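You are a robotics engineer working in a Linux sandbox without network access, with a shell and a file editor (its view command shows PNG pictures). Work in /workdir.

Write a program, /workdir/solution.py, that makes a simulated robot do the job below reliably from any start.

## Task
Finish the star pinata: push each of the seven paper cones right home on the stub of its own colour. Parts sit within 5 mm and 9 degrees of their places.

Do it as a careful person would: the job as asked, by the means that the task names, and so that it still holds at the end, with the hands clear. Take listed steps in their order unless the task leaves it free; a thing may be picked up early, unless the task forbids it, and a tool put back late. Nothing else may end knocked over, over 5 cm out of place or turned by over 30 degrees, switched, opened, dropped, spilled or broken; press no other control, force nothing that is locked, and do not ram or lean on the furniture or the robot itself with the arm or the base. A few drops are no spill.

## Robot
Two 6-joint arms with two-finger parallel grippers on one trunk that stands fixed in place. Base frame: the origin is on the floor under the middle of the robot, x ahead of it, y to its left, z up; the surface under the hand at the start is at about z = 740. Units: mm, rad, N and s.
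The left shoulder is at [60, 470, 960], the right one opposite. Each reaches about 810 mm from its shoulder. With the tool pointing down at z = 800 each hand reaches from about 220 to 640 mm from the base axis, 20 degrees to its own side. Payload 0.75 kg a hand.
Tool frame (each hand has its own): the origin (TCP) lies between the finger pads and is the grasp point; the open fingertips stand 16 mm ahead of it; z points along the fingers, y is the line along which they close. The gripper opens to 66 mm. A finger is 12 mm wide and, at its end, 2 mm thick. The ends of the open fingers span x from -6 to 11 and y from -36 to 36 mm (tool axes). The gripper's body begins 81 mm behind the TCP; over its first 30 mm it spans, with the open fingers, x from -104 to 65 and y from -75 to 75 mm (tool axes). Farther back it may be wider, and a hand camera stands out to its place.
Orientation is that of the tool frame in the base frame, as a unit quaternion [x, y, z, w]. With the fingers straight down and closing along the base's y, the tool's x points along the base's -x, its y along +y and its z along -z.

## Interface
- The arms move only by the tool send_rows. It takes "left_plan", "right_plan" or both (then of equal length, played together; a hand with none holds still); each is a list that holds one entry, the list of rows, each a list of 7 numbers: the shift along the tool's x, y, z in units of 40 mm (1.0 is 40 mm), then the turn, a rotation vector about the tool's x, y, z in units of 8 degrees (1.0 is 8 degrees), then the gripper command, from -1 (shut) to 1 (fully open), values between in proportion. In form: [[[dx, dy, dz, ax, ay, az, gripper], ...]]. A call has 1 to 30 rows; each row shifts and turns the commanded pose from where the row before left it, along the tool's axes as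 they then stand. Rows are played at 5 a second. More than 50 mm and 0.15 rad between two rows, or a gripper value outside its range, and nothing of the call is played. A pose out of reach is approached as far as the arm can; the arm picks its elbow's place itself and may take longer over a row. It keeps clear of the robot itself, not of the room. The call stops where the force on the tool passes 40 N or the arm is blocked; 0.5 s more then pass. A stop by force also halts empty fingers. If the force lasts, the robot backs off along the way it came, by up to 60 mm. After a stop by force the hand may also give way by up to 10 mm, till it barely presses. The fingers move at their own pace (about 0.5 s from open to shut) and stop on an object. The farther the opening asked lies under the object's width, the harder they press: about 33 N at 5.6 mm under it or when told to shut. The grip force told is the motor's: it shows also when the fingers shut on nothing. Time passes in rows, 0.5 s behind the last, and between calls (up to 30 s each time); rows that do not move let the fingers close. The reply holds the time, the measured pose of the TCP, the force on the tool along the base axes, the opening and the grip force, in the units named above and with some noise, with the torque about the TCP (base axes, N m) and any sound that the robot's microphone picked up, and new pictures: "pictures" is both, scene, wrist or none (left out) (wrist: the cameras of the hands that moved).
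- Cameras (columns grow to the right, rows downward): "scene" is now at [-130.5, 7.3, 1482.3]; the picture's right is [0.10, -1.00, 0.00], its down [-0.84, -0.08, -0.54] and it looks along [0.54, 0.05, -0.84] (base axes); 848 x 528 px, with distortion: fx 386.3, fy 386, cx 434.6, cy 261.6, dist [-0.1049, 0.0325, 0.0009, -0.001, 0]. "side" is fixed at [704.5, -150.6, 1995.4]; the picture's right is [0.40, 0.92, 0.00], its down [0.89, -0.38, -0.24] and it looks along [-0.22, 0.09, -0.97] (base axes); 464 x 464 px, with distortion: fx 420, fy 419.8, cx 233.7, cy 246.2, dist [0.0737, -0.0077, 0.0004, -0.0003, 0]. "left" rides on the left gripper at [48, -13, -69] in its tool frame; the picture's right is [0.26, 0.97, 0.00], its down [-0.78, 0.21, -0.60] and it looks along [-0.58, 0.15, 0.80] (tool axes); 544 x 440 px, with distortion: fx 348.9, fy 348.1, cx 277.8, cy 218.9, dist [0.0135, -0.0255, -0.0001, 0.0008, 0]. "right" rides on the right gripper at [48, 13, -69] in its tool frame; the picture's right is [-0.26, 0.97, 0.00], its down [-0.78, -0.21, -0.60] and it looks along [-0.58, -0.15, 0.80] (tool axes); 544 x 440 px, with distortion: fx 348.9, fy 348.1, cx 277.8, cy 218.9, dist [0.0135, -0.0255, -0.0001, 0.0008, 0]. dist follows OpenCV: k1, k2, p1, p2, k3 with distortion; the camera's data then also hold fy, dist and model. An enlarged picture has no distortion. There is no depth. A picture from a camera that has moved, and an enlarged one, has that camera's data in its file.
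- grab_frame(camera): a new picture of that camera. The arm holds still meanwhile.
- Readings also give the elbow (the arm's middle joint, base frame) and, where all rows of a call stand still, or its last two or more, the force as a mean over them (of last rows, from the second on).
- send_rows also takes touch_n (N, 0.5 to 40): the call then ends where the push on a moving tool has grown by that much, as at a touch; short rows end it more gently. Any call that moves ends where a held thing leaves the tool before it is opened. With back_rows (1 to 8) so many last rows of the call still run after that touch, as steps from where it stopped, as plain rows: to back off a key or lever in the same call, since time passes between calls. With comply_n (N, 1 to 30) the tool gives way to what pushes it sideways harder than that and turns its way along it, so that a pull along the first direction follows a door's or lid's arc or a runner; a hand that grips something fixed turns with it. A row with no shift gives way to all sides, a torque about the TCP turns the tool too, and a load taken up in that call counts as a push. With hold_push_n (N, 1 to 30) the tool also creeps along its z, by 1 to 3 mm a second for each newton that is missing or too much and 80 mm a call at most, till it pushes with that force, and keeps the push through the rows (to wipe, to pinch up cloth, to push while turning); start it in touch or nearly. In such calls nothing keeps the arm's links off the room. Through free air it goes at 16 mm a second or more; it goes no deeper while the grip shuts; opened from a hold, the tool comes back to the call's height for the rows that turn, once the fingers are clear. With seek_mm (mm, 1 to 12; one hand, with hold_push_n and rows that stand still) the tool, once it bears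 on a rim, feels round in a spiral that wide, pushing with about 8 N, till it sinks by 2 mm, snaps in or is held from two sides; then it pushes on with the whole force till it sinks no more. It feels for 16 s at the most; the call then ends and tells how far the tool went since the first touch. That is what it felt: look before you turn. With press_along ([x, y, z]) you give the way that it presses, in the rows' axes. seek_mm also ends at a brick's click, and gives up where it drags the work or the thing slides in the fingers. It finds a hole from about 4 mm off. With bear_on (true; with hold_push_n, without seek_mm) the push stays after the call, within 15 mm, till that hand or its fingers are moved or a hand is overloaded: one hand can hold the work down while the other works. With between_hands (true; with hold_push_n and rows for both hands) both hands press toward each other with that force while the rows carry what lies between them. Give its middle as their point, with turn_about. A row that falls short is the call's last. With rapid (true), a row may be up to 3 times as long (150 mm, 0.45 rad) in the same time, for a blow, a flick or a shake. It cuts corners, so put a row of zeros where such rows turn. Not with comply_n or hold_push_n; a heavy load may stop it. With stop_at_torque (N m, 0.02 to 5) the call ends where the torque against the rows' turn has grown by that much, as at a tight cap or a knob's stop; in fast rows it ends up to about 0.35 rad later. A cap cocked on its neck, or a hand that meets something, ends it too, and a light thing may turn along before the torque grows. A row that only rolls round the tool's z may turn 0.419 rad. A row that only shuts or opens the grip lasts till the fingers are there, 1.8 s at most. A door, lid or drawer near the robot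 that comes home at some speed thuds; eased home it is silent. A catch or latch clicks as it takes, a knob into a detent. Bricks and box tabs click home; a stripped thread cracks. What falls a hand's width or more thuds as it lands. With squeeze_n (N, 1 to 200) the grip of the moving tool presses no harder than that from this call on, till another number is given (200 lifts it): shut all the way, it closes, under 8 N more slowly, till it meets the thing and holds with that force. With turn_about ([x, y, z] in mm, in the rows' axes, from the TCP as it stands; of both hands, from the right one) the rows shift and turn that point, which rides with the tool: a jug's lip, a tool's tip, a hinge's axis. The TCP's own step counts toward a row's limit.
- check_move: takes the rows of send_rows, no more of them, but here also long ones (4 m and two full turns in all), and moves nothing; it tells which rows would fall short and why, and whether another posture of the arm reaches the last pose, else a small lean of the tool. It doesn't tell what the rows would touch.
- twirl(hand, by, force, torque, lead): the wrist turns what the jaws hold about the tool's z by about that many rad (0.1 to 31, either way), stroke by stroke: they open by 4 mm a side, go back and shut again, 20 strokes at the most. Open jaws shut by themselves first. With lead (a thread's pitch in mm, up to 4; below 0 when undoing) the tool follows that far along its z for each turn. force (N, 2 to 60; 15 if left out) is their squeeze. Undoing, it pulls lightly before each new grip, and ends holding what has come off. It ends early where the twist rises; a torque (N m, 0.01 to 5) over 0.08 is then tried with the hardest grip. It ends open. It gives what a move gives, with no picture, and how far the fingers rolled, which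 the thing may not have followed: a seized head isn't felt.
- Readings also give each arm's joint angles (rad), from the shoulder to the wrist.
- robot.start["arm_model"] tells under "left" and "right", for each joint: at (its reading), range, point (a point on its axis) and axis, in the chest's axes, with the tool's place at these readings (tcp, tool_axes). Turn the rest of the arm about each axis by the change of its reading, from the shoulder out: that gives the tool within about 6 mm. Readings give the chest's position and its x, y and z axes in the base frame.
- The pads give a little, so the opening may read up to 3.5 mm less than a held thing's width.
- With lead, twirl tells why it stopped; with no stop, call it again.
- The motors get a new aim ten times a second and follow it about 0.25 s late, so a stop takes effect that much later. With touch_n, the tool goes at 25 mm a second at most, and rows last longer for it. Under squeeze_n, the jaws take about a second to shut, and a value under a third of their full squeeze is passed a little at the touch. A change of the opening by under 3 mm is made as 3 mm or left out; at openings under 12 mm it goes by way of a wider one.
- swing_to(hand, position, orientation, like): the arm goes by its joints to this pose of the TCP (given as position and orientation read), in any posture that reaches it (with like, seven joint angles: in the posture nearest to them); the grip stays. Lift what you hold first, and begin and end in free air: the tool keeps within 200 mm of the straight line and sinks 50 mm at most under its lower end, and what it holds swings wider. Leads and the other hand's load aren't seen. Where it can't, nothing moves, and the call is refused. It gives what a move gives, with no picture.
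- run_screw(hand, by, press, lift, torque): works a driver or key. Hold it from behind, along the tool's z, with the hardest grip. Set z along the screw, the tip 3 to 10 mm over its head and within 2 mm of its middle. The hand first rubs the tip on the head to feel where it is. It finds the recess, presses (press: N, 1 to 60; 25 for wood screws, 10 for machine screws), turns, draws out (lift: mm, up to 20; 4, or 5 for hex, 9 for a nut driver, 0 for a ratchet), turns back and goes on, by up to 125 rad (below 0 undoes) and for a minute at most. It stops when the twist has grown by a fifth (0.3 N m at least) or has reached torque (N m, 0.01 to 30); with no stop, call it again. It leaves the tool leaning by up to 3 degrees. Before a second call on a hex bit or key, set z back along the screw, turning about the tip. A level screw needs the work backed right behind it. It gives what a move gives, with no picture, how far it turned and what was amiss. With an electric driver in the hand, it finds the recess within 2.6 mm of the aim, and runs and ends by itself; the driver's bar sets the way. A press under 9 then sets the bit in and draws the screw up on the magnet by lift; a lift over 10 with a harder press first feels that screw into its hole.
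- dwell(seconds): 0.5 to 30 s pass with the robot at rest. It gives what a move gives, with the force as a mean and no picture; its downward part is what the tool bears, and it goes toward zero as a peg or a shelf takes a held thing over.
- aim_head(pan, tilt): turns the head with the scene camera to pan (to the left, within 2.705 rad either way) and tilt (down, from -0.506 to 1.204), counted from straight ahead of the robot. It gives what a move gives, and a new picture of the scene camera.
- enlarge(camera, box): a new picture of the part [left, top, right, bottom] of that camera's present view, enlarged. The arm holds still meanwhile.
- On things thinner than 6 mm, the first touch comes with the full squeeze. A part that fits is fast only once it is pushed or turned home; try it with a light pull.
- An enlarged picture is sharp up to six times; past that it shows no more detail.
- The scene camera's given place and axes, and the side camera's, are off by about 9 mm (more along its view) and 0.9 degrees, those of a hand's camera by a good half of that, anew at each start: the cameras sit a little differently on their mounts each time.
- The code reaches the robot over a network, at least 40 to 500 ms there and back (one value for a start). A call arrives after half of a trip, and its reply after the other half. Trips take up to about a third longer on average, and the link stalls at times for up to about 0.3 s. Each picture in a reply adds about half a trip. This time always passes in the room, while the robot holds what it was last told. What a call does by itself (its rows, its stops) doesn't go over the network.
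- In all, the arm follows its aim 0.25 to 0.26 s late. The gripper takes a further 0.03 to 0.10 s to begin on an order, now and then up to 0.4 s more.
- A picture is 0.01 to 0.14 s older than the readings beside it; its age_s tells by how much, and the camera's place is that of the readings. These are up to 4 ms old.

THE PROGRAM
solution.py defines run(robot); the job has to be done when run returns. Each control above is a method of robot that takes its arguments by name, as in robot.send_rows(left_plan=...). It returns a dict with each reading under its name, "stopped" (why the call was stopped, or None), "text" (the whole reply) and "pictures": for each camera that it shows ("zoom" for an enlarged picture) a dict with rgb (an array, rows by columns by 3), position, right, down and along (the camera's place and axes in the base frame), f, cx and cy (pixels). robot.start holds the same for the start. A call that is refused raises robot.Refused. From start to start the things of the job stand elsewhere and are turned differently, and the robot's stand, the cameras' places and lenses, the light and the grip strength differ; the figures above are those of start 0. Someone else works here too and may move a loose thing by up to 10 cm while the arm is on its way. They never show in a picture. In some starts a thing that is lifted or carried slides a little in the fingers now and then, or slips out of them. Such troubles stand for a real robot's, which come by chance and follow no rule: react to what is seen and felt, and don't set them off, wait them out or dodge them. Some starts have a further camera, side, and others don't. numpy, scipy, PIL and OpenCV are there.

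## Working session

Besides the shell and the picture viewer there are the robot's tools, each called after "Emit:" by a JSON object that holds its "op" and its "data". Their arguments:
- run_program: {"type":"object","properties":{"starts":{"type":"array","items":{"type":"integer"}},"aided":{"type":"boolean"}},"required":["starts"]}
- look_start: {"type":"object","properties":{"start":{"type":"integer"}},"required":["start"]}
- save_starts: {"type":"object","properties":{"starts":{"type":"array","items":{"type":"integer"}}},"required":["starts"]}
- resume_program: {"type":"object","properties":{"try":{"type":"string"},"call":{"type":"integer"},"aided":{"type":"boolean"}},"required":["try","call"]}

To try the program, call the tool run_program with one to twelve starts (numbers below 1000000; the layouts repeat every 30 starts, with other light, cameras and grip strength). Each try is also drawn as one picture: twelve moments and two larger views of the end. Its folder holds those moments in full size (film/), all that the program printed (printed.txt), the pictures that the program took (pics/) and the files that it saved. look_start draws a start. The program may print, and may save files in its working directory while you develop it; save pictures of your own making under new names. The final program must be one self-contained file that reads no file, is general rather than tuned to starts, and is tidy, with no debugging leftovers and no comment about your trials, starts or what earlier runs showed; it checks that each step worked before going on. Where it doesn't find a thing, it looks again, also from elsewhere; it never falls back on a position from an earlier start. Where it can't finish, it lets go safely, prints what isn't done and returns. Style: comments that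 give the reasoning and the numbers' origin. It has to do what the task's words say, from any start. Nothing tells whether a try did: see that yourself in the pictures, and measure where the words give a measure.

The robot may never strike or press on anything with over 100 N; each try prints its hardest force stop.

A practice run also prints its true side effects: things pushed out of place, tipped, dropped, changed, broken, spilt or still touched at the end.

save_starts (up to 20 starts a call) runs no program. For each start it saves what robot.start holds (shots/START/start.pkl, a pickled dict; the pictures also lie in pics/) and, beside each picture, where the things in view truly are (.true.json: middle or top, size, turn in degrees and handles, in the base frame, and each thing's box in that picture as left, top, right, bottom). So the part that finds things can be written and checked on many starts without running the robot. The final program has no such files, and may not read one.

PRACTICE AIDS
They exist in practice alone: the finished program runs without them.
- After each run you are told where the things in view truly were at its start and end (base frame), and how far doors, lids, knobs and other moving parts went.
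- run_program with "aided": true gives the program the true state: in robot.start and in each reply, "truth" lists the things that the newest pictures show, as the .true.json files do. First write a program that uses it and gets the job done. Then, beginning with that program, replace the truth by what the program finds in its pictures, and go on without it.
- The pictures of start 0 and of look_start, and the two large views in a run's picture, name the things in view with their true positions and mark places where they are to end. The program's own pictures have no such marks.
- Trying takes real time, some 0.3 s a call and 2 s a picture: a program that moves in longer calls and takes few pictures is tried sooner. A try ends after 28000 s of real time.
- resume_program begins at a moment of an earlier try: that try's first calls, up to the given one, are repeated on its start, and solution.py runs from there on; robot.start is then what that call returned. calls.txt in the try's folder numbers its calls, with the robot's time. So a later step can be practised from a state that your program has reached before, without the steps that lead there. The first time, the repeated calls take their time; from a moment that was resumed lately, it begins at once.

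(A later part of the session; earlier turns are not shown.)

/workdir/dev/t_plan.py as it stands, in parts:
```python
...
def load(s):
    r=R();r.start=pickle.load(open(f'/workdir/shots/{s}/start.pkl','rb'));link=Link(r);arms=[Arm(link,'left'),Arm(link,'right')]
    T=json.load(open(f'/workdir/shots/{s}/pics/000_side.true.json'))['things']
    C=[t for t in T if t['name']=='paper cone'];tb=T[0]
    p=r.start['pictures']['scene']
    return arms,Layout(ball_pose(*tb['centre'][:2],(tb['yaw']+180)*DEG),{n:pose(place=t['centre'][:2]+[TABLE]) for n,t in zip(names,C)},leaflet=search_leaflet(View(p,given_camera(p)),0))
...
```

```bash
cd /workdir; cat src/p5_job.py
```

```text
# ------------------------------------------------------------------------------------------------
# The job
# ------------------------------------------------------------------------------------------------
CONE_SQUEEZE = 12.0      # a cone cracks at about 20 N
BALL_SQUEEZE = 200.0     # all that the gripper has
BALL_EASE = 13.0         # aimed this much higher, the hand takes half of the ball's 13 N
STEPS = 45               # seven cones and a few moves of the ball, with ample room for mishaps


class Job:
    def __init__(self, robot):
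        self.link = Link(robot)
        self.arms = [Arm(self.link, name) for name in ("left", "right")]
        self.layout = Layout()
        self.level = pose()          # what sets the head camera's given pose right
        self.spots = None
        self.carried = None          # the colour in a hand, the cone as it rested, and the grip
        self.target = None           # where the ball is being brought
        self.strokes = 0             # made toward that target
        self.ball_placed = False     # the ball has been placed for the next cone
        self.searches = 0

    # -- Moving through free air ---------------------------------------------------------------

    def go(self, arm, joints):
        others = [arm_beads(other, other.joints, OPEN, held_beads(other)) for other in self.arms if other is not arm]
        arm.follow(route(arm, joints, self.layout.room(more=others)))

    def withdraw(self, arm):
        """Lets go of all but a cone that is being carried, and gets out from among the things."""
        if arm.held is not None and arm.read("finger_gap") < 8:
            print(f"The {self.carried.colour} cone has slipped out.")
            arm.held = self.carried = None
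        if arm.held is None and arm.opening < OPEN:
            arm.grip(OPEN)
        if arm.way_out is not None:
            way_out, arm.way_out = arm.way_out, None
            arm.line([way_out])

    def park(self):
        """Both hands go high up at the sides, where they hide nothing from the head."""
        for arm in self.arms:
            self.withdraw(arm)
            if np.abs(arm.goal - arm.rest).max() > 0.05:
                self.go(arm, arm.rest)

    # -- Looking with the head -----------------------------------------------------------------

    def zoom(self, wide, point, half):
        """An enlarged view of so many mm above and below a point."""
        half = np.minimum(half * wide.scale(point) * np.array([1.6, 1.0]), wide.size / 2 - 1)
        middle = np.clip(wide.project(point), half, wide.size - 1 - half)
        box = np.round(np.r_[middle - half, middle + half]).astype(int).tolist()
        picture = self.link.call("enlarge", camera="scene", box=box)["pictures"]["zoom"]
        return View(picture, self.level @ given_camera(picture))

    def wide_view(self):
        picture = self.link.picture("scene")
        return View(picture, self.level @ given_camera(picture))

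    def survey_ball(self, wide):
        """The ball's pose and a close view of it."""
        guess, _ = search_ball(wide)
        close = self.zoom(wide, guess[:3, 3] + 20 * UP, 165)
        known = self.layout.copy(guess)
        first = self.layout.ball is None
        doubt = [15, 15, 9, 0.7, 0.7, 8] if first else [15, 15, 0.5, 0.2, 0.2, 8]
        ball, share = guess, 0
        for search in (14, 4):
            known.ball, share = fit_outline(close, ball_shape(known.seated), guess, doubt, search,
                                            close.cover(known.point_solids()), "self", known.ball)
        log("ball", share)
        if share < 0.25:
            raise Trouble("the head does not find the ball")
        ball = known.ball
        if first:
            # The ball stands upright at a known height: that tells the camera's tilt and height.
            tilt = turn(np.cross(ball[:3, 2], UP))
            self.level = pose(tilt, wide.eye - tilt @ wide.eye)
            self.level[2, 3] += BALL_Z - (self.level @ ball)[2, 3]
            ball = self.level @ ball
        return ball_pose(*ball[:2, 3], yaw_of(ball)), close.within(inv(self.level)) if first else close

    def survey_cone(self, wide, colour, layout):
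        """A loose cone's pose, or None."""
        solids = ball_solids(layout.ball) + layout.point_solids()
        tried = []
        for _, guess in search_cone(wide, colour, wide.cover(solids, 4)):
            middle = (guess @ along(55))[:3, 3]
            if all(np.linalg.norm(wide.project(middle) - pixel) > 25 for pixel in tried):
                tried.append(wide.project(middle))
                close = self.zoom(wide, middle, 100)
                cone = find_cone(close, colour, close.cover(solids, 3))
                if cone is not None:
                    return cone
        # A cone that cannot be made out behind the ball is taken to be where it was last seen.
        cone = self.layout.loose.get(colour)
        if cone is not None:
            axis = wide.project(carry(cone, np.outer(np.arange(0, 100, 5), UP)))
            if wide.lookup(wide.cover(solids, 10), axis).mean() > 0.3:
                return cone
        return None

    def survey(self):
        self.park()
        old, wide = self.layout, self.wide_view()
        ball, close = self.survey_ball(wide)
        wide = wide if old.ball is not None else wide.within(inv(self.level))
        new = Layout(ball, leaflet=old.leaflet or search_leaflet(wide, wide.cover(ball_solids(ball), 4)))
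        colours = [colour for colour in ORDER if not self.carried or colour != self.carried.colour]
        for colour in colours:
            # Only the top cone can stand in front of another one.
            hidden = close.cover(cone_solids(ball @ along(SEAT))) if TOP in old.seated and colour != TOP else None
            shows, cone = find_seated(close, ball, colour, hidden)
            if cone is not None or shows and colour in old.seated:
                new.seated[colour] = old.seated[colour] if cone is None else cone
        for colour in colours:
            cone = None if colour in new.seated else self.survey_cone(wide, colour, new)
            if cone is not None:
                new.loose[colour] = cone
        for arm in self.arms:
            arm.review(old.ball is None or distance(old.ball, ball) + 100 * abs(turn_to(old.ball, ball)) < 7)
        self.layout = new
        if self.spots is None and len(new.loose) + len(new.seated) == len(ORDER):
            self.spots = table_spots(new)

    # -- Looking with a hand -------------------------------------------------------------------

    def hidden_from(self, arm, view, spare=None, star=None):
        solids = finger_solids(arm.hand, arm.read("finger_gap")) + (star or self.layout).point_solids(spare)
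        if arm.held is not None:
            solids += cone_solids(arm.hand @ arm.held)
        return view.cover(solids, 1)

    def see_ball(self, arm, view, guess, doubt, start=None):
        """The ball as the hand's camera shows it, or None. `doubt` is in mm."""
        ball, share = guess if start is None else start, 0
        turns = [0.25 * doubt, 0.25 * doubt, 0.4 * doubt]
        for search in (1.5 * doubt, 3):
            hidden = self.hidden_from(arm, view, star=self.layout.copy(ball))
            ball, share = fit_outline(view, ball_shape(self.layout.seated), guess, [doubt] * 3 + turns,
                                      search, hidden, "self", ball)
        log("see_ball", arm, view, guess, ball, share, hidden)
        return ball if share > 0.3 else None

    def see_cone(self, arm, view, colour, guess, doubt):
        """A loose or seated cone as the hand's camera shows it, or None."""
        cone, share = fit_outline(view, cone_shape(colour, colour in self.layout.seated), guess,
                                  [doubt] * 3 + [0.3 * doubt] * 3, 1.5 * doubt,
                                  self.hidden_from(arm, view, colour), self.layout.ball)
        log("see_cone", arm, view, guess, cone, share, colour)
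        return with_y_toward(cone, guess[:3, 1]) if share > 0.35 else None

    def see_held(self, arm, on_stub=False):
        """Measures how the cone sits in the fingers, where it may slide and pivot. Gives the view."""
        view = arm.look()
        if arm.read("finger_gap") < 8:
            raise Trouble(f"the {arm.name} hand is empty")
        own = view.within(arm.hand @ arm.held)
        shape = cone_shape(self.carried.colour, on_stub)
        cone, share = max((fit_outline(own, shape, pose(), [5, 1.5, 5, 2, 10, 1], search) for search in (4, 8, 16)),
                          key=lambda fit: fit[1])
        log("see_held", arm, view, cone, share, self.carried.colour)
        if share < 0.3:
            self.carried = self.carried._replace(grip=None)
            raise Trouble("the cone cannot be made out in the fingers")
        arm.held = with_y_toward(arm.held @ cone, [0, 1, 0])
        return view

    def look_ahead(self, arm, colour, known, near):
        """Looks at a cone, or at the ball, from a safe way off: is it still there?

        Gives the thing's pose as the arm sees it.
        """
        point = (known @ along(30))[:3, 3]
        self.go(arm, plan_look(arm, point, self.layout.room(), near))
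        view = arm.look() if arm.held is None else self.see_held(arm)
        seen = self.see_cone(arm, view, colour, known, 9) if colour else self.see_ball(arm, view, known, 9)
        if seen is None:
            raise Trouble(f"the {f'{colour} cone' if colour else 'ball'} is not where it was")
        if not colour:
            seen = arm.learn(seen, known)
        if distance(seen, known) > 15:
            raise Trouble(f"the {f'{colour} cone' if colour else 'ball'} has moved")
        return seen

    def calibrate(self, arm):
        """Three views of the ball, with the wrist turned differently, tell an arm's errors."""
        ball = self.layout.ball
        for roll, pitch in ((0, 1.0), (0.9, 0.7), (-0.9, 0.7)):
            near = np.r_[np.arctan2(*(ball[:2, 3] - arm.shoulder[:2, 3])[::-1]), 0, 1.5, roll, pitch, -roll / 2]
            self.go(arm, plan_look(arm, ball[:3, 3], self.layout.room(), near))
            view = arm.look()
            seen = self.see_ball(arm, view, ball, 20, None if arm.sightings else search_ball(view)[0])
            if seen is not None:
                arm.learn(seen, ball)
        if len(arm.sightings) < 2:
            raise Trouble(f"the {arm.name} hand does not find the ball")

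    def search(self, missing):
        """The head does not see these cones: the hands look over the table, from place to place."""
        self.searches += 1
        ball = self.layout.ball[:3, 3]
        points = [ball + [120, 0, -100], ball + [0, 100, -100], ball + [0, -100, -100]]
        for point in points + [np.array([x, y, TABLE]) for y in (200, 450, -450, -200) for x in (300, 550)]:
            arm = self.arms[int(point[1] < 0)]
            for other in self.arms:
                if other is not arm:
                    self.go(other, other.rest)
            near = np.r_[np.arctan2(*(point[:2] - arm.shoulder[:2, 3])[::-1]), 0, 1.5, 0, 1.2, 0]
            self.go(arm, plan_look(arm, point, self.layout.room(), near))
            view = arm.look()
            hidden = self.hidden_from(arm, view) | view.cover(ball_solids(self.layout.ball), 4)
            for colour in missing:
                cone = find_cone(view, colour, hidden)
                if cone is not None:
                    self.layout.loose[colour] = cone
                    return

    # -- Handling ------------------------------------------------------------------------------

    def reach(self, plan, colour):
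        """Brings the open fingers round a cone or, with no colour, the top stub.

        Gives the plan's frame as the hand has seen it.
        """
        arm = plan.arm
        known = plan.frame if colour else self.layout.ball
        spin = pose() if colour else inv(known) @ plan.frame
        if colour in self.layout.seated:
            ball = self.look_ahead(arm, None, self.layout.ball, plan.joints)
            seen = with_y_toward(self.layout.copy(ball).cone(colour), plan.frame[:3, 1])
        else:
            seen = self.look_ahead(arm, colour, known, plan.joints)
        self.go(arm, nearest(arm.postures(drawn_back(seen @ spin, 1) @ plan.grip), plan.joints))
        for share, doubt in ((1, 7), (0.45, 3)):
            arm.settle(drawn_back(seen @ spin, share) @ plan.grip, 3)
            view = arm.look()
            closer = self.see_cone(arm, view, colour, seen, doubt) if colour else self.see_ball(arm, view, seen, doubt)
            if closer is None or distance(closer, seen) > 2 * doubt + 4:
                raise Trouble(f"the {f'{colour} cone' if colour else 'ball'} is no longer before the hand")
            seen = closer
            arm.way_out = drawn_back(seen @ spin, 1) @ plan.grip
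        arm.settle(seen @ spin @ plan.grip, 1.6, 6)
        if distance(arm.hand, seen @ spin @ plan.grip) > 5:
            raise Trouble(f"the {arm.name} arm falls short")
        return seen @ spin

    def grasp(self, plan, colour):
        arm, cone = plan.arm, self.layout.cone(colour)
        frame = self.reach(plan, colour)
        gap = arm.grip(0, squeeze_n=CONE_SQUEEZE)
        if not 18 < gap < 50:
            raise Trouble(f"the fingers have closed to {gap} mm, not on the {colour} cone")
        arm.held = inv(plan.grip)
        self.carried = Carried(colour, cone, plan.grip)
        self.layout.loose.pop(colour, None)
        self.layout.seated.pop(colour, None)
        return frame

    def take(self, plan, colour):
        arm = plan.arm
        arm.way_out = shifted(self.grasp(plan, colour), LIFT * UP) @ plan.grip
        self.withdraw(arm)
        self.see_held(arm)

    def put_down(self, arm):
        colour, cone, grip = self.carried
        grip = inv(arm.held) if grip is None else grip
        plan = plan_leave(arm, self.layout, colour, grip, upright(cone), self.spots)
        if plan is None:
            raise Trouble(f"there is no room to put down the {colour} cone")
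        above = shifted(plan.frame, LIFT * UP) @ grip
        self.go(arm, nearest(arm.postures(above), plan.joints))
        self.see_held(arm)
        # However it sits in the fingers, the cone comes down until its lowest point is on the table.
        lowest = np.vstack(cone_solids(plan.frame @ grip @ arm.held))[:, 2].min()
        frame = shifted(plan.frame, max(TABLE - lowest, -2) * UP)
        arm.way_out = above
        arm.settle(shifted(frame, 12 * UP) @ grip, 3)
        arm.line([shifted(frame, -2 * UP) @ grip], 3)
        arm.way_out = drawn_back(frame, 1) @ grip
        arm.held = self.carried = None
        self.withdraw(arm)
        self.layout.loose[colour] = plan.frame

    def put_on(self, plan):
        """Slides the carried cone on its stub. The plan's frame is that of the seat."""
        arm, colour = plan.arm, self.carried.colour
        seat = inv(self.layout.ball) @ plan.frame

        def hand_at(place):
            return ball @ seat @ along(place - SEAT) @ inv(arm.held)

        ball = self.look_ahead(arm, None, self.layout.ball, plan.joints)
        self.go(arm, nearest(arm.postures(hand_at(STAND_OFF)), plan.joints))
        for place, doubt in ((STAND_OFF, 4), (STUB_TIP + 13, 2.5)):
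            arm.settle(hand_at(place), 2.5, 6)
            closer = self.see_ball(arm, self.see_held(arm), ball, doubt)
            ball = ball if closer is None else closer
            arm.way_out = hand_at(STAND_OFF)
        if closer is None:
            raise Trouble(f"the {colour} stub is not before the cone")
        arm.creep(hand_at(STUB_TIP - 5), -(ball @ seat)[:3, 2], 7)
        self.push_home(arm, ball, seat)

    def push_home(self, arm, ball, seat):
        """Pushes the carried cone along its stub until it is seen on the rosette, and lets go.

        A cone slides on with hardly any force and the ball gives way to some 7 N. The arm yields
        by 1.3 mm for each newton, so a push is aimed only a few mm beyond the seat.
        """
        colour = self.carried.colour
        for beyond in (3, 5.5, 8, None):
            closer = self.see_ball(arm, self.see_held(arm, True), ball, 2)
            ball = ball if closer is None else closer
            frame = ball @ seat
            cone = inv(frame) @ arm.hand @ arm.held
            log("push", arm, colour, cone)
            gap, askew = cone[2, 3], angle_between(cone[:3, 2], UP)
            if askew > 9 * DEG or np.linalg.norm(cone[:2, 3]) > 5 or beyond is None and gap > 3:
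                raise Trouble(f"the {colour} cone has caught on its stub")
            if gap < 1.3 or beyond is None:
                break
            place = arm.hand[:3, 3] - frame[:3, :3] @ (cone[:3, 3] + beyond * UP)
            arm.creep(pose(arm.frames(arm.goal)[2][:3, :3], place), -frame[:3, 2], 4 + beyond)
        arm.way_out = drawn_back(frame, 1) @ inv(arm.held)
        arm.held = self.carried = None
        self.layout.seated[colour] = along(SEAT)
        self.withdraw(arm)

    def push_again(self, plan, colour):
        arm, rest = plan.arm, self.layout.seated[colour]
        seat = inv(self.layout.ball) @ plan.frame
        frame = self.grasp(plan, colour)
        try:
            self.push_home(arm, frame @ along(SEAT - rest[2, 3]) @ inv(seat), seat)
        except Trouble:
            arm.held = self.carried = None
            self.layout.seated[colour] = rest
            raise

    def move_ball(self, plan, path):
        """Takes the ball by its top stub, and slides and turns it along a path."""
        arm = plan.arm
        frame = self.reach(plan, None)
        gap = arm.grip(0, squeeze_n=BALL_SQUEEZE)
        if not 24 < gap < 38:
            raise Trouble(f"the fingers have closed to {gap} mm, not on the top stub")
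        hands = frame @ inv(plan.frame) @ path @ inv(path[0]) @ plan.frame @ plan.grip
        slide, rest = np.split(shifted(hands, BALL_EASE * UP), [SLIDE_STEPS + 1])
        try:
            if distance(slide[0], slide[-1]) > 1:
                # The soft arm has to be led ahead of the ball, and is then eased back to it.
                arm.line(slide, 6)
                log("carry", arm)
                way = unit((slide[-1] - slide[0])[:3, 3])
                lag = np.clip((slide[-1] - arm.hand)[:3, 3] @ way, 0, 30)
                arm.line([shifted(slide[-1], lag * way), slide[-1]], 4)
                log("carry", arm)
            arm.line([slide[-1], *rest, hands[-1]], 6)
            log("carry", arm)
        finally:
            reached = int(np.argmin(np.linalg.norm(twist(hands, arm.hand) * [1, 1, 1, 100, 100, 100], axis=1)))
            self.layout.ball = path[reached]
            arm.way_out = drawn_back(arm.hand @ inv(plan.grip), 1) @ plan.grip
        self.withdraw(arm)

    # -- Deciding ------------------------------------------------------------------------------

    def deliver(self, arm):
        """Puts on the carried cone or, if that cannot be done as it is held, puts it down."""
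        colour, _, grip = self.carried
        if grip is CONE_GRIP or grip is LYING_GRIPS[0]:
            slid = twist(inv(grip), arm.held)
            plan = plan_put(arm, self.layout, colour, inv(arm.held))
            if plan.mark > 0 and np.linalg.norm(slid[:3]) < 10 and np.linalg.norm(slid[3:]) < 15 * DEG:
                self.put_on(plan)
                self.ball_placed = False
                return
        self.put_down(arm)

    def missing(self):
        present = [*self.layout.loose, *self.layout.seated, *(self.carried[:1] if self.carried else ())]
        return [colour for colour in ORDER if colour not in present]

    def step(self):
        """Does the next thing. Tells whether there was any."""
        for arm in self.arms:
            if arm.held is not None:
                self.deliver(arm)
                return True
        if self.missing() and self.searches < 3:
            self.search(self.missing())
        if self.spots is None:
            self.spots = table_spots(self.layout)
        if not self.layout.pending():
            return False
        for arm in self.arms:
            if len(arm.sightings) < 2:
                self.calibrate(arm)
                return True
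        arms, layout = self.arms, self.layout
        if self.bring_ball():
            return True
        colour, plan = next_cone(arms, layout)
        if TOP not in layout.seated and (plan is None or not self.ball_placed and (plan.mark < GOOD or not layout.seated)):
            if self.aim_ball(False):
                return True
        if plan is not None:
            log("plan", colour, plan)
            if colour in layout.seated:
                self.push_again(plan, colour)
            else:
                self.take(plan, colour)
                self.deliver(plan.arm)
            return True
        colour, plan = plan_shift(arms, layout, self.spots)
        if plan is not None:
            self.take(plan, colour)
            self.put_down(plan.arm)
            return True
        return TOP not in layout.seated and self.aim_ball(True)

    def aim_ball(self, thorough):
        """Chooses a better pose for the ball and sets out for it. Tells whether there was one."""
        self.target, self.strokes = plan_ball(self.arms, self.layout, self.spots, thorough), 0
        return self.bring_ball()

    def bring_ball(self):
        """Moves the ball toward its target. Tells whether there was a move to make."""
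        arms, layout, target = self.arms, self.layout, self.target
        stroke = None
        if target is not None and self.strokes < 7 and not ball_there(layout.ball, target):
            near = self.strokes and distance(layout.ball, target) < 40 and abs(turn_to(layout.ball, target)) < 15 * DEG
            if not near or worth(arms, layout, True) < worth(arms, layout.copy(target), True) - 8:
                stroke = plan_stroke(arms, layout, self.spots, target)
        if stroke is None:
            self.target = None
            return False
        log("stroke", self.target, *stroke)
        self.strokes += 1
        self.ball_placed = True
        self.move_ball(*stroke)
        return True

    def prepare(self):
        """Parks the arms, finds how the hands' cameras are mounted, and turns the head to the table."""
        self.park()
        for arm in self.arms:
            arm.swing(arm.rest)      # from here on the robot's aim is known exactly
            pictures = [self.link.robot.start["pictures"][arm.name], self.link.picture(arm.name)]
            arm.mount = shifted(arm.mount, search_camera_shift(pictures, arm.mount))
        self.link.call("aim_head", pan=-0.05, tilt=0.78)


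Carried = namedtuple("Carried", "colour cone grip")


def run(robot):
    job = Job(robot)
    job.prepare()
    for _ in range(STEPS):
        try:
            job.survey()
            if not job.step():
                break
        except Trouble as trouble:
            print(f"Trouble: {trouble}.")
    undone = [colour for colour in ORDER if colour not in job.layout.seated or colour in job.layout.pending()]
    print(f"Not done: the {', '.join(undone)} cone(s)." if undone else "All seven cones are home.")
```

```bash
cd /workdir; cat dev/hook.py; cat dev/refit.py; cat dev/x5.py; cat dev/build.sh dev/ed.py; ls; ls runs 2>/dev/null | tail -30
```

```text
# ---------------- dev hooks (not in final) ----------------
import time as _time
np.set_printoptions(precision=1,suppress=True,linewidth=220)
NAMES='pink yellow green orange blue purple red'.split()
_S={'n':0,'job':None,'calls':0}
def truth(link,name):
    return [t for t in link.reply.get('truth') or [] if t['name']==name]
def draw(view,name,bodies,hid=None):
    im=np.ascontiguousarray(view.rgb[:,:,::-1]).astype(np.uint8)
    if hid is not None:
        cs,_=cv2.findContours(hid,cv2.RETR_LIST,cv2.CHAIN_APPROX_SIMPLE);cv2.drawContours(im,cs,-1,(90,90,90),1)
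    for shape,body,hidden,ball in bodies:
        P,N,o,f,n=match_outline(view,shape,body,4,hidden,ball)
        for u,ok in zip(view.project(P),f):
            cv2.circle(im,tuple(int(x) for x in np.round(u)),1,(255,255,255) if ok else (255,255,0),-1)
    cv2.imwrite(f"v{_S['calls']:03d}_{name}.jpg",im)
def true_ball(link):
    t=truth(link,'pinata ball')
    return ball_pose(*t[0]['centre'][:2],(t[0]['yaw']+180)*DEG) if t else None
def rel_truth(link,name):
    Bt=true_ball(link)
    if Bt is None:return ''
    o=[(carry(inv(Bt@stub_frame(name)),np.array([t['centre']]))[0]-[0,0,60.5+SEAT],t['tilt']) for t in truth(link,'paper cone')]
    return 'true %s %s'%min(o,key=lambda x:np.linalg.norm(x[0])) if o else ''
def log(what,*a):
    job=_S['job'];link=job.link;t=f"c{_S['calls']} t{link.reply['time']:.0f} {what}"
    def d(g,s):
        x=twist(g,s);return f'{x[:3]} {x[3:]/DEG}'
    if what=='see_ball':
        arm,view,guess,ball,share,hid=a;print(t,f'{share:.2f}',d(guess,ball));draw(view,'ball',[(ball_shape(job.layout.seated),ball,hid,ball)],hid)
    elif what=='see_cone':
        arm,view,guess,cone,share,c=a;print(t,c,f'{share:.2f}',d(guess,cone));draw(view,c,[(cone_shape(c),cone,None,None)])
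    elif what=='see_held':
        arm,view,cone,share,c=a;g=job.carried.grip
        print(t,c,f'{share:.2f}',d(pose(),(CONE_GRIP if g is None else g)@arm.held@cone),'gap',arm.read('finger_gap'));draw(view,'held',[(cone_shape(c),arm.hand@arm.held@cone,None,None)])
    elif what=='push':
        arm,c,cone=a;print(t,c,cone[:3,3],cone[:2,2]/DEG,'lag',twist(arm.hand,arm.frames(arm.goal)[2])[:3],'F',arm.read('wrist_force'),rel_truth(link,c))
    elif what=='carry':
        arm,=a;x=twist(arm.hand,arm.frames(arm.goal)[2]);tb=None
        if 'truth' in link.reply:link.picture(arm.name);tb=truth(link,'pinata ball')
        print(t,'lag',x[:3],x[3:]/DEG,'F',arm.read('wrist_force'),arm.read('finger_gap'),(tb[0]['centre'],tb[0]['yaw'],tb[0]['tilt']) if tb else '')
    elif what=='plan':
        c,p=a;print(t,c,p.arm.name,f'{p.mark:.0f}',p.joints/DEG)
    elif what=='stroke':
        tg,p,path=a;print(t,p.arm.name,'to',tg[:2,3],round(yaw_of(tg)/DEG),len(path),p.joints/DEG)
    else:print(t,*a)
_init=Job.__init__
def init(self,robot):
    _S.update(job=self,calls=0);_init(self,robot)
Job.__init__=init
_call=Link.call
def call(self,*a,**k):
    r=_call(self,*a,**k);_S['calls']+=1
    for l in r['text'].split('\n'):
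        if 'heard' in l:print('c%d'%_S['calls'],l)
    return r
Link.call=call
_survey=Job.survey
def survey(self):
    _survey(self);L=self.layout
    print(f"c{_S['calls']} t{self.link.reply['time']:.0f} SURVEY ball",L.ball[:2,3],round(yaw_of(L.ball)/DEG,1),'loose',' '.join(f"{c[:2]}{'' if upright(p) else 'L%d'%(np.arctan2(p[1,2],p[0,2])/DEG)}({p[0,3]:.0f},{p[1,3]:.0f})" for c,p in L.loose.items()),
      'seated',' '.join(f"{c[:2]}{p[:3,3]-[0,0,SEAT]}{p[:2,2]/DEG}" for c,p in L.seated.items()),'missing',self.missing(),'leaf',None if L.leaflet is None else L.leaflet[0][:2,3].round())
    if 'truth' in self.link.reply:
        self.link.picture('scene');B=true_ball(self.link)
        if B is not None:print('    true ball',B[:2,3],round(yaw_of(B)/DEG),' '.join(f'{c[:2]} {rel_truth(self.link,c)[5:]}' for c in L.seated))
Job.survey=survey
_refit=Arm.refit
def refit(self):
    _refit(self)
    if len(self.sightings) in (3,6,9):print('      errors',self.name,len(self.sightings),self.errors[:6]/DEG,self.errors[6:9],self.errors[9:]/DEG)
Arm.refit=refit
import pickle as _pk
_fit=fit_outline
_S['fits']=[]
def fit_outline(view,shape,guess,doubt,search,hidden=None,ball=None,start=None):
    out=_fit(view,shape,guess,doubt,search,hidden,ball,start)
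    import sys
    _S['fits'].append(dict(call=_S['calls'],who=sys._getframe(1).f_code.co_name,camera=view.camera,focal=view.focal,middle=view.middle,dist=view.dist,size=view.size,
        shape=[(f,c,'cone' if o is CONE_OUTLINE else 'mouth' if o is MOUTH_OUTLINE else 'stub' if o is STUB_OUTLINE else 'ros') for f,c,o in shape],guess=guess,doubt=doubt,search=search,
        hidden=None if hidden is None else cv2.imencode('.png',hidden)[1],ball=ball,start=start,out=out,key=float(view.rgb[::7,::7].sum(dtype=np.float64))))
    return out
_run=run
class _Abort(Exception):pass
_tinit=Trouble.__init__
def _ti(self,*a):
    _tinit(self,*a);_S['troubles']=_S.get('troubles',0)+1
    if _S['troubles']>MAXT:raise _Abort(a)
Trouble.__init__=_ti
MAXT=7
def run(robot):
    _S.update(troubles=0,fits=[]);t0=_time.time()
    try:_run(robot)
    except _Abort as e:print('ABORT',e)
    finally:
        _pk.dump(_S['fits'],open('fits.pkl','wb'));print('real',round(_time.time()-t0),'calls',_S['calls'])
import sys,pickle,json,glob
exec(open('/workdir/src/p1_base.py').read()+open('/workdir/src/p2_see.py').read())
np.set_printoptions(precision=1,suppress=True,linewidth=200)
def loadpic(f):
    p=json.load(open(f.replace('.png','.json')));p['rgb']=cv2.imread(f)[:,:,::-1].copy();return p
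def draw(view,shape,body,hidden=None,ball=None,text=''):
    im=np.ascontiguousarray(view.rgb[:,:,::-1]).astype(np.uint8)
    P,N,o,f,n=match_outline(view,shape,body,4,hidden,ball)
    for u,ok,oo,nn in zip(view.project(P),f,o,n):
        cv2.circle(im,tuple(int(x) for x in np.round(u)),1,(255,255,255) if ok and abs(oo)<2.5*nn else (255,255,0),-1)
    cv2.putText(im,text,(3,im.shape[0]-8),0,.6,(0,255,0),2)
    return im
OUT={'cone':CONE_OUTLINE,'mouth':MOUTH_OUTLINE,'stub':STUB_OUTLINE,'ros':ROSETTE_OUTLINE}
def fits(run):
    pics={}
    for f in glob.glob(f'/workdir/runs/{run}/pics/*.png'):
        pics[float(cv2.imread(f)[:,:,::-1][::7,::7].sum(dtype=np.float64))]=f
    out=[]
    for F in pickle.load(open(f'/workdir/runs/{run}/fits.pkl','rb')):
        if F['key'] not in pics:continue
        F['file']=pics[F['key']];F['shape']=[(f,c,OUT[o]) for f,c,o in F['shape']];out.append(F)
    return out
def view_of(F):
    return View(dict(rgb=cv2.imread(F['file'])[:,:,::-1].copy(),f=F['focal'][0],fy=F['focal'][1],cx=F['middle'][0],cy=F['middle'][1],dist=F['dist']),F['camera'])
def hid_of(F):return None if F['hidden'] is None else cv2.imdecode(F['hidden'],0)
def redo(F,**k):
    G={**F,**k};return fit_outline(view_of(G),G['shape'],G['guess'],G['doubt'],G['search'],hid_of(G),G['ball'],G['start'])
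def sheet(ims,cols,w=480,out='/tmp/m.jpg'):
    ims=[cv2.resize(i,(w,int(i.shape[0]*w/i.shape[1])),interpolation=cv2.INTER_AREA) for i in ims];h=max(i.shape[0] for i in ims)
    ims=[np.pad(i,((0,h-i.shape[0]),(0,0),(0,0))) for i in ims]
    while len(ims)%cols:ims.append(ims[0]*0)
    cv2.imwrite(out,np.vstack([np.hstack(ims[i:i+cols]) for i in range(0,len(ims),cols)]))
def run(robot):
    job=Job(robot);job.park();link=job.link
    a=job.arms[0]
    def told():return np.delete(a.read("joint angles"), 2) * np.where([1, 0, 0, 1, 0, 1], -a.side, 1)
    print('rest',a.rest/DEG)
    for goal in ([-15.8,0,110,50.7,-31.2,-24.4],[-54,-10,110,132.9,-21.6,-8.6],[-23,0,120,-38,-34,15]):
        goal=np.array(goal)*DEG
        for tgt in (goal,a.rest):
            cs=past_straight_wrist([a.goal,tgt])[1:]
            for c in cs:
                try:
                    if a.goal[4]*c[4]<0:
                        for q in np.linspace(a.goal,c,7)[1:]:
                            a.play([q]);print('   x',q/DEG,told()/DEG,link.reply['time'])
                    else:a.follow([c])
                except Trouble as e:print(e)
                print('corner',c/DEG,told()/DEG,link.reply['time'])
            print()
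    for goal in ([-15.8,0,110,50.7,-31.2,-24.4],[-54,-10,110,132.9,-21.6,-8.6]):
        goal=np.array(goal)*DEG
        for tgt in (goal,a.rest):
            for stride in (32,):
                try:a.follow(past_straight_wrist([a.goal,tgt])[1:])
                except Trouble as e:print(e)
                print('whole',tgt/DEG,told()/DEG,link.reply['time'])
    for goal in ([-15.8,0,110,50.7,-31.2,-24.4],[-54,-10,110,132.9,-21.6,-8.6]):
        goal=np.array(goal)*DEG
        for tgt in (goal,a.rest):
            T=a.shoulder@links(tgt)[2];like=np.insert(tgt*np.where([1,0,0,1,0,1],-a.side,1),2,0)
            try:
                r=link.call('swing_to',hand='left',position=T[:3,3].tolist(),orientation=Rotation.from_matrix(T[:3,:3]).as_quat().tolist(),like=like.tolist())
                print(r['text'][:200])
            except Trouble as e:print(e)
            print('swing',tgt/DEG,told()/DEG,link.reply['time'])
#!/bin/bash
# build.sh extra files... -> solution.py
cd /workdir; cat src/p*.py "$@" > solution.py; python3 -c "import ast;ast.parse(open('solution.py').read())"
def sub(f,a,b):
    f='/workdir/src/'+f;s=open(f).read();assert s.count(a)==1,(f,s.count(a),a);open(f,'w').write(s.replace(a,b))
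def cut(f,a,z,b):
    "replace from a up to (not including) z"
    f='/workdir/src/'+f;s=open(f).read();assert s.count(a)==1,(f,s.count(a),a);i=s.index(a);j=s.index(z,i+1) if z else len(s);open(f,'w').write(s[:i]+b+s[j:])
P1,P2,P3,P4,P5='p1_base.py','p2_see.py','p3_arm.py','p4_plan.py','p5_job.py'
dev
ov.py
pics
runs
shots
solution.py
src
start0
002_start1
004_start3
005_start3
006_start2
007_start3
007_start7
008_start0
009_start0
010_start0
011_start3
012_start3
013_start3
014_start3
015_start3
016_start2
017_start2
017_start7
018_start7
019_start0
019_start14
019_start17
019_start21
019_start26
019_start5
```

```bash
cd /workdir; cat runs/018_start7/printed.txt | head -80; echo; cat runs/019_start5/printed.txt | cut -c1-260 | head -70; cat runs/019_start5/calls.txt | tail -30 | cut -c1-300
```

```text
rest [16.7 -8.4 91.8 -0.  96.6 16.7]
corner [ -3.5  -3.2 103.1  38.3  17.2 -14.4] [ -3.2  -2.6 103.1  36.6  17.3 -13.4] 12.0
   x [ -4.9  -2.8 103.9  38.3  11.5 -14.4] [ -4.6  -2.4 104.   34.9  11.5 -11.6] 12.8
   x [ -6.4  -2.4 104.7  38.3   5.7 -14.4] [ -6.1  -2.  104.9  32.3   5.7  -8.8] 13.5
   x [ -7.9  -2.  105.6  38.3   0.  -14.4] [ -7.9  -1.7 105.7  33.3   0.3  -9.7] 14.3
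   x [ -9.3  -1.7 106.4  38.3  -5.7 -14.4] [ -9.4  -1.4 106.7  38.2  -5.7 -15. ] 15.2
   x [-10.8  -1.3 107.2  38.3 -11.5 -14.4] [-10.6  -1.2 107.6  39.6 -11.3 -15.8] 16.2
   x [-12.2  -0.9 108.   38.3 -17.2 -14.4] [-12.3  -1.  108.3  39.2 -16.8 -15.6] 17.0
corner [-12.2  -0.9 108.   38.3 -17.2 -14.4] [-12.3  -1.  108.3  39.2 -16.8 -15.6] 17.0
corner [-15.8   0.  110.   50.7 -31.2 -24.4] [-15.6   0.1 110.4  51.  -31.3 -25. ] 18.9

corner [-12.2  -0.9 108.   38.3 -17.2 -14.4] [-12.2  -0.6 108.4  39.1 -17.2 -15.3] 20.6
   x [-10.8  -1.3 107.2  38.3 -11.5 -14.4] [-10.7  -0.9 107.7  38.  -11.5 -14.3] 21.4
   x [ -9.3  -1.7 106.4  38.3  -5.7 -14.4] [ -9.2  -1.1 106.9  38.4  -6.  -15.1] 22.3
   x [ -7.9  -2.  105.6  38.3   0.  -14.4] [ -7.7  -1.5 106.1  38.4  -0.2 -14.9] 23.1
   x [ -6.4  -2.4 104.7  38.3   5.7 -14.4] [ -6.1  -1.9 105.4  37.    5.4 -13.3] 23.9
   x [ -4.9  -2.8 103.9  38.3  11.5 -14.4] [ -4.7  -2.3 104.5  36.   11.1 -12.3] 24.6
   x [ -3.5  -3.2 103.1  38.3  17.2 -14.4] [ -3.2  -2.7 103.7  36.4  16.9 -13. ] 25.4
corner [ -3.5  -3.2 103.1  38.3  17.2 -14.4] [ -3.2  -2.7 103.7  36.4  16.9 -13. ] 25.4
corner [16.7 -8.4 91.8 -0.  96.6 16.7] [17.3 -8.  92.1 -0.8 96.4 17.2] 29.0

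corner [-30.8  -9.5 104.  108.6  17.2  -4. ] [-30.4  -9.4 104.4 109.3  16.6  -5.2] 34.6
send_rows was refused: row 1 steps farther than a row can; nothing moved
corner [-51.4  -9.9 109.3 108.6 -17.2  -4. ] [-30.4  -9.4 104.4 109.3  16.6  -5.2] 34.6
send_rows was refused: row 1 steps farther than a row can; nothing moved
corner [-54.  -10.  110.  132.9 -21.6  -8.6] [-30.4  -9.4 104.4 109.3  16.6  -5.2] 34.6

corner [16.7 -8.4 91.8 -0.  96.6 16.7] [17.5 -7.8 92.1 -1.  96.5 17.6] 40.3

corner [ -7.4  -3.3 108.9 -28.1  17.2  15.4] [ -7.   -3.1 109.4 -30.6  17.6  17.2] 43.9
   x [ -9.2  -2.9 110.2 -28.1  11.5  15.4] [ -8.7  -2.8 110.7 -32.9  12.   19.7] 44.6
   x [-10.9  -2.6 111.4 -28.1   5.7  15.4] [-10.5  -2.4 111.8 -35.4   6.3  22.1] 45.5
   x [-12.7  -2.2 112.7 -28.1   0.   15.4] [-12.5  -2.1 112.9 -40.1   0.7  26.6] 46.3
   x [-14.4  -1.8 113.9 -28.1  -5.7  15.4] [-14.3  -1.7 114.  -28.5  -4.9  14.9] 47.3
   x [-16.1  -1.4 115.1 -28.1 -11.5  15.4] [-16.1  -1.3 115.2 -29.7 -10.9  16. ] 48.1
   x [-17.9  -1.1 116.4 -28.1 -17.2  15.4] [-17.8  -1.  116.2 -29.4 -16.   15.7] 49.0
corner [-17.9  -1.1 116.4 -28.1 -17.2  15.4] [-17.8  -1.  116.2 -29.4 -16.   15.7] 49.0
corner [-23.   0. 120. -38. -34.  15.] [-22.7  -0.1 120.3 -38.1 -33.3  14.3] 50.9

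corner [-17.9  -1.1 116.4 -28.1 -17.2  15.4] [-17.8  -1.  116.9 -28.  -16.9  14.7] 52.7
   x [-16.1  -1.4 115.1 -28.1 -11.5  15.4] [-16.   -1.2 115.5 -29.1 -10.8  16.3] 53.5
   x [-14.4  -1.8 113.9 -28.1  -5.7  15.4] [-14.4  -1.6 114.2 -28.7  -5.   16.1] 54.6
   x [-12.7  -2.2 112.7 -28.1   0.   15.4] [-12.6  -1.9 113.2 -29.5   0.2  16.3] 55.4
   x [-10.9  -2.6 111.4 -28.1   5.7  15.4] [-10.9  -2.4 111.9 -27.6   5.9  14.7] 56.3
   x [ -9.2  -2.9 110.2 -28.1  11.5  15.4] [ -8.9  -2.8 110.9 -30.3  11.6  17.3] 57.3
   x [ -7.4  -3.3 108.9 -28.1  17.2  15.4] [ -7.3  -3.2 109.7 -29.1  17.2  16.2] 58.1
corner [ -7.4  -3.3 108.9 -28.1  17.2  15.4] [ -7.3  -3.2 109.7 -29.1  17.2  16.2] 58.1
corner [16.7 -8.4 91.8 -0.  96.6 16.7] [17.4 -8.1 92.2 -0.9 96.8 17.3] 61.6

the left arm has not come to the posture that was planned
whole [-15.8   0.  110.   50.7 -31.2 -24.4] [ -7.7  -2.1 106.1  29.6   0.5  -6.2] 66.5
whole [16.7 -8.4 91.8 -0.  96.6 16.7] [16.7 -8.  92.4 -0.2 96.1 17.1] 70.6
whole [-54.  -10.  110.  132.9 -21.6  -8.6] [-54.5  -9.7 110.7 133.1 -21.3  -8.2] 80.9
whole [16.7 -8.4 91.8 -0.  96.6 16.7] [16.7 -7.6 92.  -0.2 96.6 17.1] 91.3
time: 94.6
left_position: [544.4, 251.5, 1155.9]
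left_orientation: [0.361, 0.606, -0.101, 0.701]
left_wrist_force: [-0.5, -0.2, 1.9]
left_ft_torque: [0.03, 0.09, 0.12]
left_finger_gap: 66.1
left_grasp
swing [-15.8   0.  110.   50.7 -31.2 -24.4] [-15.7   0.3 110.1  50.6 -30.7 -23.8] 94.6
time: 97.8
left_position: [360.9, 560.0, 1090.0]
left_orientation: [0.002, 1.0, -0.004, -0.015]
left_wrist_force: [0.5, -0.2, -1.2]
left_ft_torque: [0.08, -0.16, 0.04]
left_finger_gap: 66.1
left_grasp
swing [16.7 -8.4 91.8 -0.  96.6 16.7] [16.6 -7.2 92.6  0.1 96.5 16.8] 97.8
time: 101.2
left_position: [296.8, 53.3, 1129.2]
left_orientation: [0.837, -0.075, 0.22, 0.495]
left_wrist_force: [0.5, -0.1, 1.0]
left_ft_torque: [-0.08, -0.06, 0.09]
left_finger_gap: 66.1
left_grasp
swing [-54.  -10.  110.  132.9 -21.6  -8.6] [-53.9  -9.8 110.2 132.7 -21.6  -8.3] 101.2
time: 104.7
left_position: [359.3, 559.6, 1094.9]

c9 t12 ball 0.7724039829302988
c16 t12 SURVEY ball [ 521.7 -176.8] -40.3 loose ye(438,201) gr(448,-488) or(448,-374) pi(393,-586) pu(608,119) bl(339,6) re(500,56) seated  missing [] leaf [ 852. -496.]
    true ball [ 522. -178.] -40 
c19 t24 see_ball 0.70 [ 0.9 -2.4 -1.6] [0.  1.1 2. ]
c21 t29 see_ball 0.68 [-1.5 -6.5 10.9] [-1.3 -0.8  0.5]
c23 t33 see_ball 0.70 [-0.4  0.1 -1. ] [0.3 0.3 0.2]
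      errors left 3 [ 0.6 -0.2 -0.  -2.4  0.6  4.1] [ 2.6  3.9 -3. ] [ 0.2 -0.3  0.1]
c26 t38 ball 0.7795163584637269
c33 t38 SURVEY ball [ 521.7 -176.7] -40.3 loose ye(438,201) gr(448,-488) or(448,-374) pi(393,-586) pu(608,119) bl(339,6) re(500,56) seated  missing [] leaf [ 852. -496.]
    true ball [ 522. -178.] -40 
c36 t48 see_ball 0.78 [6.8 1.6 6.1] [ 0.6 -2.  -1.4]
c38 t52 see_ball 0.79 [ 0.9 -0.3 -1. ] [-0.1 -0.4 -0.6]
c40 t56 see_ball 0.73 [-1.3  1.   0.4] [ 0.3 -0.1 -0.1]
      errors right 3 [-0.   0.4  0.1  0.6  1.5 -1.4] [ 5.3 -0.5  2.5] [ 0.2  0.1 -0. ]
c43 t60 ball 0.7738264580369844
c50 t60 SURVEY ball [ 521.7 -176.7] -40.3 loose ye(438,201) gr(448,-488) or(448,-374) pi(394,-586) pu(608,119) bl(339,6) re(500,56) seated  missing [] leaf [ 852. -496.]
    true ball [ 522. -178.] -40 
c51 t60 stroke right to [ 450. -140.] -45 25 [ 28.1  22.2  75.    4.7  72.4 -31.3]
c53 t77 see_ball 0.78 [ 0.4  0.5 -0.9] [-0.1 -0.1 -0.3]
c58 t83 see_ball 0.76 [-0.9  0.2 -0. ] [-0.1  0.   0.1]
c60 t86 see_ball 0.77 [-0.4  0.1 -0.3] [ 0.   0.  -0.1]
c63 t95 carry lag [-7.6  8.5 11.2] [ 1.2 -0.7  1.1] F [10.9, 5.5, -3.9] 32.2 ([459.0, -150.0, 850.0], 138.0, 0)
c65 t98 carry lag [ 4.4  1.1 11.5] [ 1.2 -1.2 -0.5] F [-7.4, -5.9, -11.5] 32.2 ([447.0, -143.0, 850.0], 140.0, 0)
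c67 t102 carry lag [ 2.4 -1.6 -1.3] [ 0.3 -0.3 -0.4] F [-2.2, -2.8, 12.0] 32.2 ([448.0, -140.0, 850.0], 135.0, 0)
c73 t110 ball 0.7869318181818182
c80 t110 SURVEY ball [ 448.3 -139.5] -45.3 loose ye(438,201) gr(448,-488) or(448,-374) pi(393,-586) pu(608,119) bl(339,6) re(500,56) seated  missing [] leaf [ 852. -496.]
    true ball [ 448. -140.] -45 
c81 t110 plan yellow left 25 [-54.1  25.2 132.4 -63.4 -33.8  24.5]
c85 t125 see_cone yellow 0.97 [1.9 0.1 0.4] [-0.4 -1.8  0. ]
c90 t134 see_cone yellow 0.99 [-0.4 -3.4  0.4] [-0.7  0.1 -0. ]
c92 t137 see_cone yellow 0.99 [-0.1  0.4  0.4] [0.1 0.  0. ]
c96 t146 see_held yellow 0.92 [-1.2  1.5  0.1] [0. 1. 0.] gap 42.0
Trouble: swing_to was refused: it found no way there; nothing moved.
Trouble: swing_to was refused: it found no way there; nothing moved.
Trouble: swing_to was refused: it found no way there; nothing moved.
Trouble: swing_to was refused: it found no way there; nothing moved.
Trouble: swing_to was refused: it found no way there; nothing moved.
Trouble: swing_to was refused: it found no way there; nothing moved.
Trouble: swing_to was refused: it found no way there; nothing moved.
ABORT ('swing_to was refused: it found no way there; nothing moved',)
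real 227 calls 99
70 106.0 s send_rows
71 110.2 s send_rows
72 110.4 s grab_frame
73 111.4 s enlarge
74 112.0 s enlarge
75 112.5 s enlarge
76 113.0 s enlarge
77 113.5 s enlarge
78 113.9 s enlarge
79 114.4 s enlarge
80 114.8 s enlarge
81 115.3 s grab_frame
82 119.8 s send_rows
83 121.4 s swing_to
84 123.8 s send_rows
85 124.7 s send_rows
86 130.4 s send_rows
87 131.3 s send_rows
88 132.2 s send_rows
89 133.2 s send_rows
90 134.1 s send_rows
91 135.7 s send_rows
92 136.6 s send_rows
93 138.5 s send_rows
94 141.2 s send_rows
95 144.9 s send_rows
96 145.8 s send_rows
97 147.9 s send_rows
98 149.1 s send_rows
99 150.2 s send_rows
```

```bash
cd /workdir; cat runs/019_start0/printed.txt | cut -c1-260 | head -90; python3 -c "
import pickle
s=pickle.load(open('shots/0/start.pkl','rb'))
print(s.keys()); import pprint; pprint.pprint(s['arm_model']['left'])"
```

```text
c9 t14 ball 0.7714285714285715
c16 t14 SURVEY ball [587.  56.] 145.6 loose ye(345,408) gr(382,-246) or(496,-385) pi(388,-465) pu(409,481) bl(348,257) re(359,138) seated  missing [] leaf [ 889. -313.]
    true ball [594.  38.] 145 
c19 t28 see_ball 0.70 [  6.8 -26.6   8.6] [-0.7 -1.8 -2.4]
c21 t31 see_ball 0.71 [0.9 0.4 0. ] [ 0.2 -0.  -0. ]
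c23 t35 see_ball 0.73 [-1.5 -2.3 -0.3] [-0.2  0.2 -0.3]
      errors left 3 [ 1.2 -0.6  1.4 -0.3  1.  -0.8] [-6.   4.4  4.1] [ 0.  -0.   0.1]
c26 t40 ball 0.7685714285714286
c33 t40 SURVEY ball [587.1  56. ] 145.6 loose ye(345,408) gr(382,-246) or(496,-385) pi(388,-465) pu(408,481) bl(348,257) re(359,138) seated  missing [] leaf [ 889. -313.]
    true ball [594.  38.] 145 
c36 t54 see_ball 0.74 [  8.5 -23.3  -7. ] [-1.6  0.1 -1.3]
c38 t59 see_ball 0.02 [-3.9 -4.4 -5.1] [ 2.9 -5.5 -1.4]
c40 t66 see_ball 0.22 [ 38.4 -25.3  15. ] [0.2 0.  2.1]
Trouble: the right hand does not find the ball.
c43 t71 ball 0.764367816091954
c50 t71 SURVEY ball [679.2  31. ] 143.5 loose ye(345,408) gr(382,-246) or(496,-385) pi(388,-466) pu(409,481) bl(348,257) re(359,138) seated  missing [] leaf [ 889. -313.]
    true ball [686.  12.] 143 
c53 t86 see_ball 0.70 [  0.1 -13.3 -10.9] [-1.1  1.   0.3]
c55 t89 see_ball 0.69 [ 0.1 -0.9 -0.1] [-0.1  0.1  0.3]
c57 t94 see_ball 0.68 [2.6 1.3 6.3] [ 0.5 -0.7 -0.1]
      errors right 3 [ 0.3  0.  -0.1  2.  -1.1 -1. ] [-1.9  3.7  0.3] [-0.3 -0.2  0. ]
c60 t99 ball 0.7658045977011494
c67 t99 SURVEY ball [679.2  31. ] 143.5 loose ye(345,408) gr(382,-246) or(496,-385) pi(388,-465) pu(409,481) bl(348,257) re(359,138) seated  missing [] leaf [ 889. -313.]
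    true ball [686.  12.] 143 
c68 t99 plan blue left 24 [-15.3  47.1  83.9 -30.3  85.5 149.5]
c70 t116 see_cone blue 0.74 [-6.7 -4.2  6. ] [-0.4  1.  -0. ]
c75 t123 see_cone blue 0.67 [ 1.3  0.5 -0.8] [ 0.2 -0.4 -0. ]
c77 t126 see_cone blue 0.44 [-0.7 -0.3 -0.9] [ 0.2 -0.4 -0. ]
c81 t137 see_held blue 0.36 [-3.1  1.9  1.2] [-1.  -0.5 -0. ] gap 42.2
c84 t147 see_held blue 0.91 [-2.6  1.8  1.3] [-0.8 -0.9  0. ] gap 42.2
c84 t147 see_ball 0.76 [3.6 1.5 2.8] [ 0.7 -0.3 -0.2]
c88 t156 see_held blue 0.74 [-2.7  1.5  1.5] [-0.7 -1.4 -0. ] gap 42.2
c88 t156 see_ball 0.76 [-0.7 -1.6 -2.9] [0.6 0.7 0. ]
c90 t159 see_held blue 0.69 [-2.6  1.6  1.5] [-0.7 -1.3 -0. ] gap 42.2
c90 t159 see_ball 0.54 [0.  0.2 0. ] [-0.2  0.1 -0.1]
c96 t167 see_held blue 0.70 [-3.   1.3  1.5] [-0.8 -1.2 -0. ] gap 42.2
c96 t167 see_ball 0.59 [ 0.3  0.3 -0. ] [-0.1  0.1  0.2]
c96 t167 push blue [-1.  -1.7 28. ] [ 0.4 -0.1] lag [ 1.2 -0.6  0.4] F [-3.7, 5.3, 1.5] true [ 2.4 -1.2 27.6] 69
c105 t179 see_held blue 0.70 [-3.5  1.4  1.6] [-0.7 -1.5 -0. ] gap 42.7
c105 t179 see_ball 0.71 [ 0.1 -0.1  0.2] [0.  0.  0.1]
c105 t179 push blue [1.4 0.1 1.3] [-0.3 -0.6] lag [ 3.2  3.4 -0.8] F [7.2, -10.1, 2.2] true [1.3 0.8 0.8] 69
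c107 t182 see_held blue 0.70 [-3.5  1.5  1.6] [-0.7 -1.5 -0. ] gap 42.7
c107 t182 see_ball 0.74 [-0.1  0.1  0. ] [0. 0. 0.]
c107 t182 push blue [ 1.3 -0.2  1.2] [-0.6 -0.2] lag [ 5.6  3.4 -1.9] F [-8.0, 7.5, 1.2] true [1.3 0.8 0.8] 68
c113 t196 ball 0.7977707006369427
c119 t196 SURVEY ball [679.3  30.7] 143.6 loose ye(345,408) gr(382,-246) or(496,-385) pi(388,-465) pu(408,481) re(359,138) seated bl[ 0.6 -0.1  2.8][0.2 0.1] missing [] leaf [ 889. -313.]
    true ball [686.  12.] 143 bl [2.5 0.4 1.3] 70
Not done: the yellow, green, orange, pink, purple, red cone(s).
real 303 calls 120
dict_keys(['stopped', 'text', 'time', 'left_position', 'left_orientation', 'left_wrist_force', 'left_ft_torque', 'left_finger_gap', 'left_grasp_force', 'left_joint angles', 'left_elbow', 'right_position', 'right_orientation', 'right_wrist_force', 'right_ft_torque', 'right_finger_gap', 'right_grasp_force', 'right_joint angles', 'right_elbow', 'chest position', 'chest axes', 'head pan, tilt', 'pictures', 'arm_model'])
{'at': [0.66392, -0.06109, 0.0, 1.57097, 0.0, 1.64567, 0.66148],
 'axis': [[0.0, 0.0, -1.0],
          [0.6162, 0.7876, 0.0],
          [0.0, 0.0, 0.0],
          [0.6162, 0.7876, 0.0],
          [-0.7862, 0.615, -0.0609],
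          [0.6162, 0.7876, 0.0],
          [0.0109, -0.0086, 0.9999]],
 'point': [[60.0, 470.0, -48.0],
           [60.0, 470.0, 0.0],
           [60.0, 470.0, 0.0],
           [92.4, 444.7, 303.1],
           [249.6, 321.7, 315.3],
           [328.2, 260.2, 321.4],
           [327.1, 261.1, 216.6]],
 'range': [[-3.05433, 3.05433],
           [-1.81514, 1.22173],
           [0.0, 0.0],
           [0.03491, 3.10669],
           [-3.05433, 3.05433],
           [-1.8326, 2.19911],
           [-3.05433, 3.05433]],
 'slides': [False, False, False, False, False, False, False],
 'tcp': [326.1, 261.9, 121.6],
 'tool_axes': [[-0.9999, 0.0015, 0.0101],
               [0.0016, 1.0, 0.0086],
               [-0.0101, 0.0086, -0.9999]]}
```

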